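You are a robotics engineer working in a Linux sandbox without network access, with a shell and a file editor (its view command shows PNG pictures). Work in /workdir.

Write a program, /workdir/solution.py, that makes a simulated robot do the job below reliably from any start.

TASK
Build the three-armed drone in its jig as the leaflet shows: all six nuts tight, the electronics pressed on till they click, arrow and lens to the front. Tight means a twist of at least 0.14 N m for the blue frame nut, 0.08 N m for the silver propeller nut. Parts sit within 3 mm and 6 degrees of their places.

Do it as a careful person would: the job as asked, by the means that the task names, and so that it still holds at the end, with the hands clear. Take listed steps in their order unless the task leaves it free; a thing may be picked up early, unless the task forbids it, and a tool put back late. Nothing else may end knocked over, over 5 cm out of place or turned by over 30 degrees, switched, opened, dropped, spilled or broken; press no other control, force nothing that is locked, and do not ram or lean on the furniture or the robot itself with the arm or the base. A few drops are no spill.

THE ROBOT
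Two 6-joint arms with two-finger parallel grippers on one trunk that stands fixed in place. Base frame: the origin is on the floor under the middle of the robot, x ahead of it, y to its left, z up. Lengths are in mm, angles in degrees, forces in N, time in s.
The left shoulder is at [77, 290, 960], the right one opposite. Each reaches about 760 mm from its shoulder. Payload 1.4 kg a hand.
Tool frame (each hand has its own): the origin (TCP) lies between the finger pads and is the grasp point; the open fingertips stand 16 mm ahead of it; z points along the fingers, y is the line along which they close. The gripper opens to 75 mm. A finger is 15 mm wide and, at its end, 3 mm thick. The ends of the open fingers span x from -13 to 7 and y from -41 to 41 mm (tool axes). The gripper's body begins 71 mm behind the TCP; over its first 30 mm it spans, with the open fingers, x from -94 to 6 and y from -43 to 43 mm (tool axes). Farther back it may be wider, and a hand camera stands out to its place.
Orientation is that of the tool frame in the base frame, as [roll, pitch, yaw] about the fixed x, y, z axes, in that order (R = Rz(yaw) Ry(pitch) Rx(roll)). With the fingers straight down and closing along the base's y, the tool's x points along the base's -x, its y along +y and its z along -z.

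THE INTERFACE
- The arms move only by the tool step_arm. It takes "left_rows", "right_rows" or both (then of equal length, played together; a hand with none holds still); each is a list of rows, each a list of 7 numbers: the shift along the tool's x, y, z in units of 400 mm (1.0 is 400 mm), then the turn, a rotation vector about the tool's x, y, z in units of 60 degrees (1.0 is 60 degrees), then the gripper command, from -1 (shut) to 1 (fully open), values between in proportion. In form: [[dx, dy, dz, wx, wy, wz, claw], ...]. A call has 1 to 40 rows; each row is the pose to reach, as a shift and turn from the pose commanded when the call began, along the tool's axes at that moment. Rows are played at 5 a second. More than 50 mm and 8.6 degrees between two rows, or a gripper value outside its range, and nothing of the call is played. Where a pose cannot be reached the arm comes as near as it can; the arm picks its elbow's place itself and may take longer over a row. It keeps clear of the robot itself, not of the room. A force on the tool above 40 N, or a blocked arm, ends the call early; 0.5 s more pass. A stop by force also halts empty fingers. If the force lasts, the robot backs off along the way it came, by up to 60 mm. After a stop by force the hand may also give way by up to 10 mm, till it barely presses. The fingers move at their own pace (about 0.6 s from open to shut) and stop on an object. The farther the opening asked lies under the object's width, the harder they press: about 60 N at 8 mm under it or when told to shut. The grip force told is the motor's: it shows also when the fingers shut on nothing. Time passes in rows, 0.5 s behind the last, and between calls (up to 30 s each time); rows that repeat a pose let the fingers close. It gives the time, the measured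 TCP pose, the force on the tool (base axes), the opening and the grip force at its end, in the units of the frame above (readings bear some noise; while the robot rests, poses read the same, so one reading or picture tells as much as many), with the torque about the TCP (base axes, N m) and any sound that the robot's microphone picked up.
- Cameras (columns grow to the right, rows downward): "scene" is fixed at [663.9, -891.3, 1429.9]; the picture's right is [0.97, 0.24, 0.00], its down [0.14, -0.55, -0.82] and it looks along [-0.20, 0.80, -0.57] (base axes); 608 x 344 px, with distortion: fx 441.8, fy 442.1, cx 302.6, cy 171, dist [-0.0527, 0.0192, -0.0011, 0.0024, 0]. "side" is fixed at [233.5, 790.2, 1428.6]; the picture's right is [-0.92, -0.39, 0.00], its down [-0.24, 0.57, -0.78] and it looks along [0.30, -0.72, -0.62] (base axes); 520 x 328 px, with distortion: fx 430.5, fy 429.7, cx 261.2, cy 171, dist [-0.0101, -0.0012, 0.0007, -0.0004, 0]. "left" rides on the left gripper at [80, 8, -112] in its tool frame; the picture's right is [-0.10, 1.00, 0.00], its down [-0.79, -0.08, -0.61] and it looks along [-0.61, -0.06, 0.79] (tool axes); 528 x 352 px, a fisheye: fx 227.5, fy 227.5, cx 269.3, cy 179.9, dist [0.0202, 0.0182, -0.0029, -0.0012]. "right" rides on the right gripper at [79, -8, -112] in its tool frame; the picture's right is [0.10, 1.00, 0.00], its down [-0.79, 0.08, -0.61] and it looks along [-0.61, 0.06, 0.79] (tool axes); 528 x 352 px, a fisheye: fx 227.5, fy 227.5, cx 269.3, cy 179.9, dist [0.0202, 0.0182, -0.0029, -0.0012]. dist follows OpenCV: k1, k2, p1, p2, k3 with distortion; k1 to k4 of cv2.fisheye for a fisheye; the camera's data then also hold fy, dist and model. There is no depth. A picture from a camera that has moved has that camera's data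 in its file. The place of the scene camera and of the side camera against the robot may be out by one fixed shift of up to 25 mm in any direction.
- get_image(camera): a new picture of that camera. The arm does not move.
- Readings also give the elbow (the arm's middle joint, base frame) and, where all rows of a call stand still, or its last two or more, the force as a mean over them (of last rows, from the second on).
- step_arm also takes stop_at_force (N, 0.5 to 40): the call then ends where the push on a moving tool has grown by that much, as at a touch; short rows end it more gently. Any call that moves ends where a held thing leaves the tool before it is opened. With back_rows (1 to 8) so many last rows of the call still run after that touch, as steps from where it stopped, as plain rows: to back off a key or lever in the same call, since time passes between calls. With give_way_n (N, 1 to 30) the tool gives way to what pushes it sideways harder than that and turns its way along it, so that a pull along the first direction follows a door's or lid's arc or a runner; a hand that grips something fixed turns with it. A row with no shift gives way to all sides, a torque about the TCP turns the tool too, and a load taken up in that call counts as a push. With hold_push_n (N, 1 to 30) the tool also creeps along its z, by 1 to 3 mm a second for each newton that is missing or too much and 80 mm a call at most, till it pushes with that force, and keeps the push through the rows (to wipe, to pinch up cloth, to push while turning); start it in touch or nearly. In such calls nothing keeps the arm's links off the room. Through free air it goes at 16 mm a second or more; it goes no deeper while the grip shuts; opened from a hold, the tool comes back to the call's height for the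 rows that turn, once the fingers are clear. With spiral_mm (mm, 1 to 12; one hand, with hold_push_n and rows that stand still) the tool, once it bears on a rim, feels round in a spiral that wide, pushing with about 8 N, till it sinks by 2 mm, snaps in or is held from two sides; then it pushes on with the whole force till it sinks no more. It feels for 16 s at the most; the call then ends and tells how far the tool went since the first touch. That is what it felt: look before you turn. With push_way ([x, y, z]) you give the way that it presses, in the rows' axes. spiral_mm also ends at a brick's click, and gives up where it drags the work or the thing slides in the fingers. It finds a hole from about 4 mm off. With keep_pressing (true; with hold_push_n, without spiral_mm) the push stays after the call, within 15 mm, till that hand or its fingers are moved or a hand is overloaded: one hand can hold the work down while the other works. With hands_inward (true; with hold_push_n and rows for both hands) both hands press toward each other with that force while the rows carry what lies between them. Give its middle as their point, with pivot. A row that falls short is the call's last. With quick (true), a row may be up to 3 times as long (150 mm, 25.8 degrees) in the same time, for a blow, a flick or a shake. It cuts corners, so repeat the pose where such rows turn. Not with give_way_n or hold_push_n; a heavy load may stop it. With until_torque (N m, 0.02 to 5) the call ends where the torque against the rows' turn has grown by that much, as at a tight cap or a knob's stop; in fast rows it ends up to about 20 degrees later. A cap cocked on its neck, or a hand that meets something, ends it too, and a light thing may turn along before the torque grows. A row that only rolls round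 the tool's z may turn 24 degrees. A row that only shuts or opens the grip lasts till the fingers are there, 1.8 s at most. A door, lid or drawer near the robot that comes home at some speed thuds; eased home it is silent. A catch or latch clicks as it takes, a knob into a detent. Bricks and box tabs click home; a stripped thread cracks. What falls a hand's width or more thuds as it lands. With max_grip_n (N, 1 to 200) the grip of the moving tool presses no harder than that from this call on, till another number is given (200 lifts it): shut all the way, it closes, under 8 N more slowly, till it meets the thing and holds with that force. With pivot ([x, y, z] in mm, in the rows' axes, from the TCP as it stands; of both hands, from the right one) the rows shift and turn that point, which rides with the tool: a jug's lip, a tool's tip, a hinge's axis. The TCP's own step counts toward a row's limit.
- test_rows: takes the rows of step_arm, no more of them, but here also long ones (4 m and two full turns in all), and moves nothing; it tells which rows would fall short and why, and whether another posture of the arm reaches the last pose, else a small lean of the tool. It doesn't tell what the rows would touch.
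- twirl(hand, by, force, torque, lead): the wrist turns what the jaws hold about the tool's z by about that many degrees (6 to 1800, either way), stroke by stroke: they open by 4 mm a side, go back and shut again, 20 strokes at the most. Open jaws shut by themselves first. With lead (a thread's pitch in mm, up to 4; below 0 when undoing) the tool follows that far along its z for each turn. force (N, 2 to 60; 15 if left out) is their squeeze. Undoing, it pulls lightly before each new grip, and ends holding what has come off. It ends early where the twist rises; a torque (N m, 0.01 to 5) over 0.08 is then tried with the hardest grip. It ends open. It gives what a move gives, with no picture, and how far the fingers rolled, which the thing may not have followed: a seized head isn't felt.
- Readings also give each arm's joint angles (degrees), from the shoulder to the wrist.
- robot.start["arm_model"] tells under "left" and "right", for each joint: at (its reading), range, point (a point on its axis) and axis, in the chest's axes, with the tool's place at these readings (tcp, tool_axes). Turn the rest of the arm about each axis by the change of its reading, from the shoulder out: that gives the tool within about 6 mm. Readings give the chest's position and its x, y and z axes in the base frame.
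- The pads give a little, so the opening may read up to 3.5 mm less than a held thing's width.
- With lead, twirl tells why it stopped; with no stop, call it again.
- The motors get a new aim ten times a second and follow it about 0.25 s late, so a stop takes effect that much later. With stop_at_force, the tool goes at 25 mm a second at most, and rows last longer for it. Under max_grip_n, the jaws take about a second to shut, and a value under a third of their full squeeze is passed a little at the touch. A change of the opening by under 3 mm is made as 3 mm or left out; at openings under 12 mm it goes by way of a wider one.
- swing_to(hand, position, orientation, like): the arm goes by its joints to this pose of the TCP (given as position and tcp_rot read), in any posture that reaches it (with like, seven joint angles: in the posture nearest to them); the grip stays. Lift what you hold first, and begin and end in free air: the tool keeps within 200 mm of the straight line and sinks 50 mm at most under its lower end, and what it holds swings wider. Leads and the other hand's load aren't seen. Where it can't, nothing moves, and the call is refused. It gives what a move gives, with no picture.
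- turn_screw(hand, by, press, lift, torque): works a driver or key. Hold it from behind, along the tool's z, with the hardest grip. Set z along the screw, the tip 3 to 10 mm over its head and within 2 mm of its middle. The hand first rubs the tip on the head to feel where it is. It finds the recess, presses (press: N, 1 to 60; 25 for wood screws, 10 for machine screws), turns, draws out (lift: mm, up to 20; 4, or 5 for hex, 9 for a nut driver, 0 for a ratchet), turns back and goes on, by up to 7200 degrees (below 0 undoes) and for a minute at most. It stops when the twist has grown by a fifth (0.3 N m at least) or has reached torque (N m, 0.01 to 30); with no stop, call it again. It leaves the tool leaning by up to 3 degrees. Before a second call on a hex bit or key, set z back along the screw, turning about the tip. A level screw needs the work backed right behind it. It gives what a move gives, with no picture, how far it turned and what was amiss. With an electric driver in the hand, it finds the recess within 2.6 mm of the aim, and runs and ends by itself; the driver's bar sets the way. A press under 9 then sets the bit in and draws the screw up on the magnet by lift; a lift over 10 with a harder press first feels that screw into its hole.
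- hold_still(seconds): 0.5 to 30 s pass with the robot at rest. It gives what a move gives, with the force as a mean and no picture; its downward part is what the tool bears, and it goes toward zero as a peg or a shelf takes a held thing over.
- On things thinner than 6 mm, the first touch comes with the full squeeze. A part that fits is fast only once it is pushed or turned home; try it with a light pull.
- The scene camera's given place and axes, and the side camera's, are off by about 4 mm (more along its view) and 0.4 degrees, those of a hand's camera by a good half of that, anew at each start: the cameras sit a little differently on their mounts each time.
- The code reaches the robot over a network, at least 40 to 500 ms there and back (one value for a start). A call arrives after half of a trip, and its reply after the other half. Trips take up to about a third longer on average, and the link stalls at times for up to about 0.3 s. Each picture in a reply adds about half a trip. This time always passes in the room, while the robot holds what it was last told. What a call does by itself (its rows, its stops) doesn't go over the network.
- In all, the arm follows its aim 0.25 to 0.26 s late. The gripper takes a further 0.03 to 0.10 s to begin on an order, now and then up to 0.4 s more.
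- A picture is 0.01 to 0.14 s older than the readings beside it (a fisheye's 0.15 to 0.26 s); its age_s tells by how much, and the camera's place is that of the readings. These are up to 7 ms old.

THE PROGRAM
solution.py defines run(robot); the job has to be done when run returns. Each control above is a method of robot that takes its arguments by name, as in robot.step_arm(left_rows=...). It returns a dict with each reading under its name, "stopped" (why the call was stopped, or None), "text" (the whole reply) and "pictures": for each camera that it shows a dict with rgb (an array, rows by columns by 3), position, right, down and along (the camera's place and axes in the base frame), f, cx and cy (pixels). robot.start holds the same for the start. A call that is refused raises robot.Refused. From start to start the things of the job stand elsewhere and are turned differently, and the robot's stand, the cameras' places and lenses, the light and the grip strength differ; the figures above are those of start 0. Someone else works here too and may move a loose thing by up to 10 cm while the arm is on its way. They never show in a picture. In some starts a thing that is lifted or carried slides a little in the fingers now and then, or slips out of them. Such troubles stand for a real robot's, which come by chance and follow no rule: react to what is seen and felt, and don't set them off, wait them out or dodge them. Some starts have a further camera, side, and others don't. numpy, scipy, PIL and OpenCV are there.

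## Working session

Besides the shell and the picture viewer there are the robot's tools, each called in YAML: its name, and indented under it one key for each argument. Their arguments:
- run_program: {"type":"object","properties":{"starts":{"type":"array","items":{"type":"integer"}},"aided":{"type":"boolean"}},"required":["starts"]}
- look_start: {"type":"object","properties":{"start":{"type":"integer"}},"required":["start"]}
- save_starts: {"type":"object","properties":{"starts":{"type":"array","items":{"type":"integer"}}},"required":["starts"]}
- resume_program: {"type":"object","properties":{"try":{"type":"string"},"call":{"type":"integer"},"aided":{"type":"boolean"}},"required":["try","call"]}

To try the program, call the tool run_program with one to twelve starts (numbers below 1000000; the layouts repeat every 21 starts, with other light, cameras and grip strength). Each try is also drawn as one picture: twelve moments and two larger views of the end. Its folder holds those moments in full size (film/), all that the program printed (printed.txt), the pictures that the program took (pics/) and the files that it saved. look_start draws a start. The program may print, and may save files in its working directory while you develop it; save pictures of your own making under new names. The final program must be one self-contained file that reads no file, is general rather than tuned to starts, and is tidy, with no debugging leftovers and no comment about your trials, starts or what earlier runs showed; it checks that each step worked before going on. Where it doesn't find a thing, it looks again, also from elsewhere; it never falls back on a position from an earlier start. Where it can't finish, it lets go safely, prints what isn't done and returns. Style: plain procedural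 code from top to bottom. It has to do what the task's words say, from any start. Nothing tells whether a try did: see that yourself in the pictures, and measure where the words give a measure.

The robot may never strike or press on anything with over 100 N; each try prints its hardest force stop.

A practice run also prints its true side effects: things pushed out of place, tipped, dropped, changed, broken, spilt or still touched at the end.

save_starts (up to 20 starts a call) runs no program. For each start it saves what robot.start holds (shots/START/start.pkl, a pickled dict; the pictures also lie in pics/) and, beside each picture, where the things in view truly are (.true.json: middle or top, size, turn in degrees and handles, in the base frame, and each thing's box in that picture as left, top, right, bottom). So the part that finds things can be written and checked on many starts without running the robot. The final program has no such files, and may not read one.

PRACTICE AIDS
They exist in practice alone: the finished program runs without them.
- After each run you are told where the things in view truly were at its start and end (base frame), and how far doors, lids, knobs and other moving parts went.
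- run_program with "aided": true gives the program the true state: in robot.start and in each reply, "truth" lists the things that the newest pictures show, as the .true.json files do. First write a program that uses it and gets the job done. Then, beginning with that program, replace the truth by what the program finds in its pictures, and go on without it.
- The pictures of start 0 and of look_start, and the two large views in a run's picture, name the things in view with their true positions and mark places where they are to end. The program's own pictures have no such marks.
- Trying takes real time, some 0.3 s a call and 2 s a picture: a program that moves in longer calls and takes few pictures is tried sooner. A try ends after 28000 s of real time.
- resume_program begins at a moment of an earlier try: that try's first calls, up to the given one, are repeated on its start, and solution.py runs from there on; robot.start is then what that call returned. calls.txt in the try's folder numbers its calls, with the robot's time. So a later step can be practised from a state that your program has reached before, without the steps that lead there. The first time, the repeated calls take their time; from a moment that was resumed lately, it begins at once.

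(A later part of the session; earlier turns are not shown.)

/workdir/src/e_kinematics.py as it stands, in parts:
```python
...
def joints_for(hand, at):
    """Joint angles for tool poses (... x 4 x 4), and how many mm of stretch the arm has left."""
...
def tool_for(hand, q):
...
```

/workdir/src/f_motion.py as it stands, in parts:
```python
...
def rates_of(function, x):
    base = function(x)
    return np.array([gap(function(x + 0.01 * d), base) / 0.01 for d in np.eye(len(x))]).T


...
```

run_program:
  starts: [0,8,18]
  aided: true

```text
start 0: the program ran to its end; ended at 177 s after 89 calls; force stops 0; side effects: none; picture: runs/023_start0/film.png
truly, at the start (base frame, mm): motor arm middle [349.0, -254.0, 764.0], turned -105.0 degrees; orange propeller middle [556.0, -216.0, 746.0], turned 111.0 degrees; motor arm middle [423.0, -230.0, 764.0], turned -88.0 degrees; orange propeller middle [608.0, -314.0, 746.0], turned -2.0 degrees; motor arm middle [469.0, -222.0, 764.0], turned -90.0 degrees; orange propeller middle [489.0, -362.0, 744.0], turned -12.0 degrees; upper frame plate middle [711.0, 297.0, 760.0], turned -105.0 degrees; blue frame nut middle [425.0, 155.0, 748.0], turned -6.0 degrees; blue frame nut middle [338.0, 118.0, 748.0], turned -95.0 degrees; blue frame nut middle [363.0, 173.0, 748.0], turned -94.0 degrees; silver propeller nut middle [536.0, -98.0, 751.0], turned -99.0 degrees; silver propeller nut middle [568.0, -138.0, 751.0], turned 36.0 degrees; silver propeller nut middle [678.0, 97.0, 751.0], turned 160.0 degrees; flight controller middle [410.0, 349.0, 749.0], turned 18.0 degrees; flight battery middle [443.0, 225.0, 751.0], turned -77.0 degrees; nose camera middle [348.0, -105.0, 752.0], turned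 141.0 degrees
truly, at the end (base frame, mm): motor arm middle [349.0, -254.0, 764.0], turned -105.0 degrees; orange propeller middle [556.0, -216.0, 746.0], turned 111.0 degrees; motor arm middle [423.0, -230.0, 764.0], turned -88.0 degrees; orange propeller middle [608.0, -314.0, 746.0], turned -2.0 degrees; motor arm middle [469.0, -222.0, 764.0], turned -90.0 degrees; orange propeller middle [489.0, -362.0, 744.0], turned -12.0 degrees; upper frame plate middle [711.0, 297.0, 760.0], turned -105.0 degrees; blue frame nut middle [425.0, 155.0, 748.0], turned -6.0 degrees; blue frame nut middle [338.0, 118.0, 748.0], turned -95.0 degrees; blue frame nut middle [363.0, 173.0, 748.0], turned -94.0 degrees; silver propeller nut middle [536.0, -98.0, 751.0], turned -99.0 degrees; silver propeller nut middle [568.0, -138.0, 751.0], turned 36.0 degrees; silver propeller nut middle [678.0, 97.0, 751.0], turned 160.0 degrees; flight controller middle [410.0, 349.0, 749.0], turned 18.0 degrees; flight battery middle [443.0, 225.0, 751.0], turned -77.0 degrees; nose camera middle [348.0, -105.0, 752.0], turned 141.0 degrees
0.1   0.01 -0.02] w 0.0
HEARD 76 151.6 ["right joints allow a turn about the tool's z of: [160.0, -80.0]"]
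right 0 -25 lag [ 0.33  0.27 25.85 -0.08  0.12 -0.09] F [-1.8 -2.4 10.1] T [0.14 0.03 0.03] w 0.0
HEARD 77 153.1 ["right joints allow a turn about the tool's z of: [160.0, -80.0]"]
right 0 -35 lag [ 0.91 -0.05 35.46 -0.49  0.06 -0.19] F [-2.6 -2.1 15.3] T [0.11 0.03 0.03] w 0.0
HEARD 78 154.5 ["right joints allow a turn about the tool's z of: [160.0, -80.0]"]
right 0 -25 lag [ 0.83  0.07 25.95 -0.49  0.06 -0.09] F [-1.9  0.  12.3] T [ 0.08  0.08 -0.01] w 0.0
HEARD 79 156.0 ["right joints allow a turn about the tool's z of: [160.0, -80.0]"]
right 0 -10 lag [ 0.87  0.32 11.53 -0.48  0.06 -0.09] F [ 0.1 -0.5  3.8] T [ 0.04  0.03 -0.02] w 0.0
HEARD 80 157.6 ["right joints allow a turn about the tool's z of: [160.0, -80.0]"]
right 0 5 lag [ 0.91  0.06 -2.58 -0.48  0.05 -0.09] F [ 0.4  0.6 -1.5] T [ 0.01  0.03 -0.01] w 0.0
HEARD 81 164.0 ["right joints allow a turn about the tool's z of: [120.0, -120.0]"]
HEARD 82 165.8 ["right joints allow a turn about the tool's z of: [120.0, -120.0]"]
right 35 5 lag [ 0.39 -0.46  3.72 -0.23 -0.35  0.15] F [0.7 0.1 0. ] T [ 0.   -0.02  0.  ] w 0.0
HEARD 83 167.4 ["right joints allow a turn about the tool's z of: [120.0, -120.0]"]
right 35 -5 lag [ 1.14  0.13  4.71 -0.21 -0.45  0.25] F [-0.1  0.1  1.2] T [-0.04  0.   -0.01] w 0.0
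HEARD 84 168.9 ["right joints allow a turn about the tool's z of: [120.0, -120.0]"]
right 35 -15 lag [ 1.1  -0.28 13.61 -0.21 -0.45  0.15] F [-3.3 -1.1  3.4] T [-0.03  0.03  0.  ] w 0.0
HEARD 85 170.5 ["right joints allow a turn about the tool's z of: [120.0, -120.0]"]
right 35 -25 lag [ 0.95  0.11 23.1  -0.21 -0.44  0.15] F [-5.6 -0.9  8.2] T [-0.01  0.05  0.04] w 0.0
HEARD 86 172.1 ["right joints allow a turn about the tool's z of: [120.0, -120.0]"]
right 35 -35 lag [ 1.11 -0.5  32.3  -0.21 -0.44  0.15] F [-8.7 -1.8 10.3] T [ 0.    0.08 -0.02] w 0.0
HEARD 87 173.4 ["right joints allow a turn about the tool's z of: [120.0, -120.0]"]
right 35 -25 lag [ 1.05 -0.09 23.   -0.26 -0.25  0.15] F [-5.3 -1.4  7.7] T [-0.02  0.07  0.02] w 0.0
HEARD 88 175.0 ["right joints allow a turn about the tool's z of: [120.0, -120.0]"]
right 35 -10 lag [ 1.22 -0.47  8.81 -0.26 -0.25  0.15] F [-1.5  0.   3.8] T [-0.01  0.02  0.  ] w 0.0
HEARD 89 176.6 ["right joints allow a turn about the tool's z of: [120.0, -120.0]"]
right 35 5 lag [-0.01 -0.56 -5.08 -0.3  -0.06  0.15] F [ 0.9  1.  -0.6] T [-0.01 -0.03 -0.01] w 0.0

start 8: the program ran to its end; ended at 146 s after 62 calls; force stops 0; side effects: none; picture: runs/023_start8/film.png
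truly, at the start (base frame, mm): motor arm middle [491.0, -201.0, 764.0], turned -38.0 degrees; orange propeller middle [674.0, -184.0, 744.0], turned 84.0 degrees; motor arm middle [557.0, -174.0, 764.0], turned -46.0 degrees; orange propeller middle [698.0, 43.0, 746.0], turned -53.0 degrees; motor arm middle [579.0, -98.0, 764.0], turned -54.0 degrees; orange propeller middle [391.0, -86.0, 746.0], turned 90.0 degrees; upper frame plate middle [264.0, 424.0, 760.0], turned -49.0 degrees; blue frame nut middle [181.0, 111.0, 748.0], turned -44.0 degrees; blue frame nut middle [303.0, 3.0, 748.0], turned -65.0 degrees; blue frame nut middle [261.0, -23.0, 748.0], turned -13.0 degrees; silver propeller nut middle [523.0, 26.0, 751.0], turned -44.0 degrees; silver propeller nut middle [579.0, -7.0, 751.0], turned -42.0 degrees; silver propeller nut middle [595.0, 135.0, 751.0], turned -77.0 degrees; flight controller middle [431.0, 197.0, 749.0], turned -127.0 degrees; flight battery middle [397.0, 269.0, 751.0], turned 0.0 degrees; nose camera middle [252.0, 126.0, 752.0], turned -87.0 degrees
truly, at the end (base frame, mm): motor arm middle [491.0, -201.0, 764.0], turned -38.0 degrees; orange propeller middle [674.0, -184.0, 744.0], turned 84.0 degrees; motor arm middle [557.0, -174.0, 764.0], turned -46.0 degrees; orange propeller middle [698.0, 43.0, 746.0], turned -53.0 degrees; motor arm middle [579.0, -98.0, 764.0], turned -54.0 degrees; orange propeller middle [391.0, -86.0, 746.0], turned 90.0 degrees; upper frame plate middle [264.0, 424.0, 760.0], turned -49.0 degrees; blue frame nut middle [181.0, 111.0, 748.0], turned -44.0 degrees; blue frame nut middle [303.0, 3.0, 748.0], turned -65.0 degrees; blue frame nut middle [261.0, -23.0, 748.0], turned -13.0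 degrees; silver propeller nut middle [523.0, 26.0, 751.0], turned -44.0 degrees; silver propeller nut middle [579.0, -7.0, 751.0], turned -42.0 degrees; silver propeller nut middle [595.0, 135.0, 751.0], turned -77.0 degrees; flight controller middle [431.0, 197.0, 749.0], turned -127.0 degrees; flight battery middle [397.0, 269.0, 751.0], turned 0.0 degrees; nose camera middle [252.0, 126.0, 752.0], turned -87.0 degrees
f: [120.0, -120.0]"]
left 35 -25 lag [ 0.97  1.83 20.01 -0.21 -0.3   0.25] F [-5.5  2.8  7.7] T [0.01 0.03 0.03] w 0.0
HEARD 49 116.3 ["left joints allow a turn about the tool's z of: [120.0, -120.0]"]
left 35 -35 lag [ 1.08  2.07 29.01 -0.17 -0.2   0.25] F [-8.3  3.4 11.4] T [0.03 0.11 0.  ] w 0.0
HEARD 50 118.0 ["left joints allow a turn about the tool's z of: [120.0, -120.0]"]
left 35 -25 lag [ 1.27  1.73 20.11 -0.17 -0.21  0.25] F [-2.1  1.1  6.5] T [ 0.07  0.13 -0.02] w 0.0
HEARD 51 119.9 ["left joints allow a turn about the tool's z of: [120.0, -120.0]"]
left 35 -10 lag [ 1.6   1.57  6.5  -0.18 -0.21  0.25] F [-0.2  0.4  2.2] T [ 0.02  0.06 -0.02] w 0.0
HEARD 52 121.9 ["left joints allow a turn about the tool's z of: [120.0, -120.0]"]
left 35 5 lag [ 0.14  3.02 -6.41 -0.03  0.16  0.25] F [ 0.4 -0.4 -0.7] T [ 0.   -0.05  0.01] w 0.0
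HEARD 53 127.0 ["left joints allow a turn about the tool's z of: [120.0, -130.0]"]
HEARD 54 132.8 ["right joints allow a turn about the tool's z of: [120.0, -120.0]"]
HEARD 55 134.5 ["right joints allow a turn about the tool's z of: [120.0, -120.0]"]
right 35 5 lag [ 0.01 -0.13  4.42  0.14 -0.2   0.1 ] F [-0.6 -0.7  0.3] T [-0.04  0.04  0.  ] w 0.0
HEARD 56 136.1 ["right joints allow a turn about the tool's z of: [120.0, -120.0]"]
right 35 -5 lag [-0.43 -0.36  3.3  -0.05 -0.09  0.03] F [-1.5 -2.3  2.1] T [ 0.01 -0.03  0.01] w 0.0
HEARD 57 137.6 ["right joints allow a turn about the tool's z of: [120.0, -120.0]"]
right 35 -15 lag [-0.57 -0.59 12.68 -0.05 -0.09  0.03] F [-4.1 -4.6  6.2] T [-0.04  0.03  0.01] w 0.0
HEARD 58 139.1 ["right joints allow a turn about the tool's z of: [120.0, -120.0]"]
right 35 -25 lag [-0.01 -0.13 21.96 -0.12 -0.01  0.03] F [-6.2 -4.3  7.9] T [-0.04  0.05  0.03] w 0.0
HEARD 59 140.7 ["right joints allow a turn about the tool's z of: [120.0, -120.0]"]
right 35 -35 lag [-0.05  0.34 31.04 -0.18  0.07  0.03] F [-5.  -5.2 11.6] T [-0.13  0.19  0.01] w 0.0
HEARD 60 142.4 ["right joints allow a turn about the tool's z of: [120.0, -120.0]"]
right 35 -25 lag [ 0.19  0.17 21.96 -0.18  0.06  0.03] F [-4.3 -3.5  9. ] T [-0.05  0.05  0.02] w 0.0
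HEARD 61 144.3 ["right joints allow a turn about the tool's z of: [120.0, -120.0]"]
right 35 -10 lag [ 0.05  0.02  8.39 -0.11 -0.02  0.03] F [-2.1 -0.7  3.4] T [-0.02  0.02 -0.01] w 0.0
HEARD 62 146.3 ["right joints allow a turn about the tool's z of: [120.0, -120.0]"]
right 35 5 lag [-0.69 -0.63 -5.08 -0.3   0.21  0.03] F [ 1.6  0.9 -0.3] T [ 0.02  0.02 -0.01] w 0.0

start 18: the program ran to its end; ended at 198 s after 78 calls; force stops 0; side effects: none; picture: runs/023_start18/film.png
truly, at the start (base frame, mm): motor arm middle [461.0, 86.0, 764.0], turned -32.0 degrees; orange propeller middle [659.0, 272.0, 746.0], turned -41.0 degrees; motor arm middle [557.0, 104.0, 764.0], turned -46.0 degrees; orange propeller middle [802.0, 248.0, 746.0], turned 152.0 degrees; motor arm middle [629.0, 195.0, 764.0], turned -18.0 degrees; orange propeller middle [705.0, 93.0, 746.0], turned -143.0 degrees; upper frame plate middle [122.0, 518.0, 760.0], turned 151.0 degrees; blue frame nut middle [246.0, 357.0, 748.0], turned -16.0 degrees; blue frame nut middle [331.0, 184.0, 748.0], turned -59.0 degrees; blue frame nut middle [266.0, 279.0, 748.0], turned -71.0 degrees; silver propeller nut middle [473.0, 435.0, 751.0], turned -40.0 degrees; silver propeller nut middle [551.0, 366.0, 751.0], turned -48.0 degrees; silver propeller nut middle [565.0, 451.0, 751.0], turned -25.0 degrees; flight controller middle [295.0, 337.0, 749.0], turned 148.0 degrees; flight battery middle [340.0, 524.0, 751.0], turned 53.0 degrees; nose camera middle [353.0, 232.0, 752.0], turned 73.0 degrees
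truly, at the end (base frame, mm): motor arm middle [461.0, 86.0, 764.0], turned -32.0 degrees; orange propeller middle [659.0, 272.0, 746.0], turned -41.0 degrees; motor arm middle [557.0, 104.0, 764.0], turned -46.0 degrees; orange propeller middle [802.0, 248.0, 746.0], turned 152.0 degrees; motor arm middle [629.0, 195.0, 764.0], turned -18.0 degrees; orange propeller middle [705.0, 93.0, 746.0], turned -143.0 degrees; upper frame plate middle [122.0, 518.0, 760.0], turned 151.0 degrees; blue frame nut middle [246.0, 357.0, 748.0], turned -16.0 degrees; blue frame nut middle [331.0, 184.0, 748.0], turned -59.0 degrees; blue frame nut middle [266.0, 279.0, 748.0], turned -71.0 degrees; silver propeller nut middle [473.0, 435.0, 751.0], turned -40.0 degrees; silver propeller nut middle [551.0, 366.0, 751.0], turned -48.0 degrees; silver propeller nut middle [565.0, 451.0, 751.0], turned -25.0 degrees; flight controller middle [295.0, 337.0, 749.0], turned 148.0 degrees; flight battery middle [340.0, 524.0, 751.0], turned 53.0 degrees; nose camera middle [353.0, 232.0, 752.0], turned 73.0 degrees
 tool's z of: [90.0, -150.0]"]
left 15 -25 lag [ 0.01  0.74 25.2   0.21  0.03 -0.1 ] F [-3.7 -1.6  8.5] T [-0.01  0.07 -0.02] w 0.0
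HEARD 65 166.8 ["left joints allow a turn about the tool's z of: [90.0, -150.0]"]
left 15 -35 lag [ 0.18  1.21 34.5   0.21  0.03 -0.  ] F [-4.2 -2.5 13.7] T [-0.04  0.02 -0.05] w 0.0
HEARD 66 168.6 ["left joints allow a turn about the tool's z of: [90.0, -150.0]"]
left 15 -25 lag [ 0.51  0.84 25.    0.21  0.03 -0.  ] F [-2.4 -1.8  9.4] T [ 0.    0.08 -0.02] w 0.0
HEARD 67 170.5 ["left joints allow a turn about the tool's z of: [90.0, -150.0]"]
left 15 -10 lag [ 0.57  0.79 11.    0.22  0.03 -0.  ] F [-0.8 -0.4  4.5] T [-0.03  0.02  0.01] w 0.0
HEARD 68 172.5 ["left joints allow a turn about the tool's z of: [90.0, -150.0]"]
left 15 5 lag [-0.37  0.73 -3.4   0.1   0.21  0.07] F [-0.2 -0.6 -1. ] T [-0.01  0.02  0.02] w 0.0
HEARD 69 176.3 ["left joints allow a turn about the tool's z of: [120.0, -130.0]"]
HEARD 70 182.0 ["right joints allow a turn about the tool's z of: [120.0, -120.0]"]
HEARD 71 184.0 ["right joints allow a turn about the tool's z of: [120.0, -120.0]"]
right 35 5 lag [ 0.74  0.22  4.97  0.43 -0.24 -0.1 ] F [ 0.3  0.1 -0.1] T [0.03 0.04 0.01] w 0.0
HEARD 72 185.8 ["right joints allow a turn about the tool's z of: [120.0, -120.0]"]
right 35 -5 lag [ 0.5   0.23  3.67  0.33 -0.06 -0.1 ] F [0.2 0.3 0. ] T [0.02 0.01 0.  ] w 0.0
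HEARD 73 187.5 ["right joints allow a turn about the tool's z of: [120.0, -120.0]"]
right 35 -15 lag [ 0.26  0.45 11.06  0.33 -0.06 -0.1 ] F [-3.8 -2.5  4.2] T [-0.04  0.05  0.05] w 0.0
HEARD 74 189.3 ["right joints allow a turn about the tool's z of: [120.0, -120.0]"]
right 35 -25 lag [ 0.42  0.07 20.15  0.33 -0.06 -0.1 ] F [-5.4 -2.4  6.9] T [-0.01  0.05  0.02] w 0.0
HEARD 75 191.1 ["right joints allow a turn about the tool's z of: [120.0, -120.0]"]
right 35 -35 lag [ 0.39  0.89 29.55  0.38 -0.14 -0.1 ] F [-7.3 -3.6 10.6] T [-0.04  0.12 -0.02] w 0.0
HEARD 76 193.0 ["right joints allow a turn about the tool's z of: [120.0, -120.0]"]
right 35 -25 lag [ 0.62  0.67 20.45  0.38 -0.14 -0.1 ] F [-3.9 -2.3  6.6] T [-0.04  0.    0.  ] w 0.0
HEARD 77 195.2 ["right joints allow a turn about the tool's z of: [120.0, -120.0]"]
right 35 -10 lag [ 1.13  0.39  6.36  0.38 -0.15 -0.1 ] F [-1.8 -0.5  2.3] T [ 0.01  0.03 -0.01] w 0.0
HEARD 78 197.3 ["right joints allow a turn about the tool's z of: [120.0, -120.0]"]
right 35 5 lag [-0.86 -0.18 -6.03  0.13  0.28 -0.1 ] F [0.3 0.6 0. ] T [ 0.   -0.01  0.  ] w 0.0
```

```bash
cd /workdir; for s in 0 8 18; do grep -v "HEARD.*joints allow a turn about the tool's z of: \[[-0-9., ]*\]\"\]$" runs/023_start$s/printed.txt | grep -v " lag " | cut -c1-150 | grep -v "  found" ; done; cat > /tmp/k.py <<'E'
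exec(open('/workdir/dev/ld.py').read())
A=[];B=[]
for s in (0,8,18):
    for h,d,read,aim,F,T in pickle.load(open(f'/workdir/runs/023_start{s}/press.pkl','rb')):
        q=joints_for(h,read)[0]; dq=q-joints_for(h,aim)[0]; J=rates_of(lambda q:tool_for(h,q),q)
        tau=J[:3].T@F/1000*57.3+J[3:].T@T
        A.append(dq);B.append(tau)
A=np.array(A);B=np.array(B)
for j in range(6):
    k=A[:,j]@B[:,j]/(A[:,j]@A[:,j]); print(j,k,k*57.3,np.std(B[:,j]-k*A[:,j]),np.std(A[:,j]),np.std(B[:,j]))
E
python3 /tmp/k.py
```

```text
jig? 0.61 0.94 [466.  20. 743.] 0.0
jig? 0.61 0.65 [466.  20. 743.] 180.0
jig? 0.29 0.15 [498.  44. 743.] -104.0
jig? 0.29 0.12 [498.  44. 743.] 76.0
True
jig [476.28  24.71 743.  ] 0.2 8
     no arm 0.3 0.36 [ 466.64 -209.23  742.17] -118.88 0.29
     no arm 0.26 0.21 [ 359.04 -193.7   742.  ] 96.2 0.0
     no plate 0.45 0.14 [659.3  309.35 748.  ] -167.8 0.0
     no GPS 0.45 0.19 [438.45 -23.42 742.  ] 0.2 0.0
     no GPS 0.45 0.16 [ 477.19 -295.13  742.02] -0.48 0.02
     no propeller nut 0.33 0.52 [373.45 307.53 741.99] -0.13 0.1
     no propeller nut 0.4 0.23 [763.88 141.71 742.  ] 0.2 0.0
     no propeller nut 0.31 0.26 [415.22 330.5  742.  ] 0.2 0.0
     no propeller nut 0.37 0.22 [ 763.14 -220.29  742.  ] 0.2 0.0
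     no propeller nut 0.36 0.06 [ 748.92 -156.34  742.  ] 0.2 0.0
     no propeller nut 0.39 0.04 [ 761.04 -192.3   742.  ] 0.2 0.0
     no propeller nut 0.31 0.01 [746.69 -92.35 742.  ] 0.2 0.0
missing [] 81
DUMP survey 42 t 75.2
TIME 84.58 cpu 12.12 sim 75.2 {'step_arm': (23, 54), 'get_image': (19, 19)}
jig? 0.44 0.84 [408.  56. 743.] 48.0
jig? 0.44 0.61 [408.  56. 743.] -132.0
jig? 0.4 0.16 [408.  86. 743.] -56.0
jig? 0.4 0.18 [408.  86. 743.] 124.0
True
jig [389.23  69.86 743.  ] 44.89 8
     no arm 0.24 0.31 [ 434.67 -157.88  741.82] -38.47 0.28
     no arm 0.23 0.28 [ 509.08 -121.28  742.  ] -51.11 0.0
     no plate 0.52 0.5 [256.2  415.88 748.  ] 40.89 0.0
     no plate 0.47 0.22 [215.88 385.56 748.  ] -147.11 0.0
     no camera 0.23 0.53 [-34.38 233.92 742.05] 132.75 0.03
     no camera 0.23 0.19 [-20.12 216.3  742.  ] -135.11 0.0
     no GPS 0.57 0.36 [396.85  19.49 741.99] 43.48 0.06
     no GPS 0.58 0.16 [ 63.05 337.76 742.  ] 44.89 0.0
     no propeller nut 0.37 0.21 [202.97 288.   742.  ] 44.89 0.0
     no propeller nut 0.45 0.17 [670.89 189.54 742.  ] 44.89 0.0
     no propeller nut 0.56 0.09 [587.61 275.96 742.  ] 44.89 0.0
     no propeller nut 0.49 0.12 [639.83 220.71 742.  ] 44.89 0.0
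     no propeller nut 0.48 0.07 [620.07 240.55 742.  ] 44.89 0.0
     no propeller nut 0.49 0.01 [552.32 311.38 742.  ] 44.89 0.0
     no propeller nut 0.42 0.05 [204.47 334.67 742.  ] 44.89 0.0
missing [] 108
DUMP survey 42 t 92.5
TIME 101.43 cpu 11.26 sim 92.5 {'step_arm': (23, 67), 'get_image': (19, 23)}
jig? 0.19 0.84 [440. 306. 743.] -136.0
jig? 0.19 0.86 [440. 306. 743.] 44.0
jig? 0.15 0.14 [ 576. -128.  743.] -48.0
jig? 0.15 0.2 [ 576. -128.  743.] 132.0
True
jig [424.52 318.59 743.  ] 45.09 8
     no arm 0.26 0.34 [512.11 139.1  741.44] -95.88 0.93
     no arm 0.24 0.28 [395.13 124.8  742.  ] -26.91 0.0
     no plate 0.73 0.88 [117.01 512.06 746.15] -119.31 0.18
     no plate 0.59 0.41 [122.06 521.08 744.87] -119.3 0.71
     no frame nut 0.37 0.2 [175.64 306.9  742.  ] 45.09 0.0
     no GPS 0.61 0.41 [437.   264.18 742.02] 43.13 0.07
     no GPS 0.72 0.32 [ 90.44 530.21 742.  ] 45.09 0.0
     no propeller nut 0.6 0.06 [606.61 540.91 742.  ] 45.09 0.0
     no propeller nut 0.57 0.04 [626.44 521.14 742.  ] 45.09 0.0
     no propeller nut 0.55 0.04 [591.03 556.44 742.  ] 45.09 0.0
     no propeller nut 0.54 0.03 [572.62 577.63 742.  ] 45.09 0.0
     no propeller nut 0.54 0.03 [718.51 429.36 742.  ] 45.09 0.0
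     no propeller nut 0.56 0.02 [765.25 382.76 742.  ] 45.09 0.0
     no propeller nut 0.54 0.02 [687.35 460.42 742.  ] 45.09 0.0
missing [] 38
DUMP survey 41 t 98.8
TIME 103.12 cpu 11.42 sim 98.8 {'step_arm': (22, 67), 'get_image': (19, 26)}
0 0.2313271588720629 13.255046203369204 0.2756395576728311 0.09721498239974828 0.2761481625563878
1 1.2388903422487283 70.98841661085213 0.5053371254201073 1.3751220893996006 1.728089539759002
2 1.0724231979249137 61.44984924109755 0.4424231742076853 0.47588096709755223 0.5536802970924023
3 0.2041442884106165 11.697467725928325 0.2053868219429767 1.6480304385843372 0.4025584336754505
4 0.2929566981589055 16.786418804505285 0.10327562739671299 0.1913058426658294 0.11634202113059301
5 0.07559200012344544 4.331421607073423 0.039914199627022584 0.1712870054691665 0.041950008827923026
```

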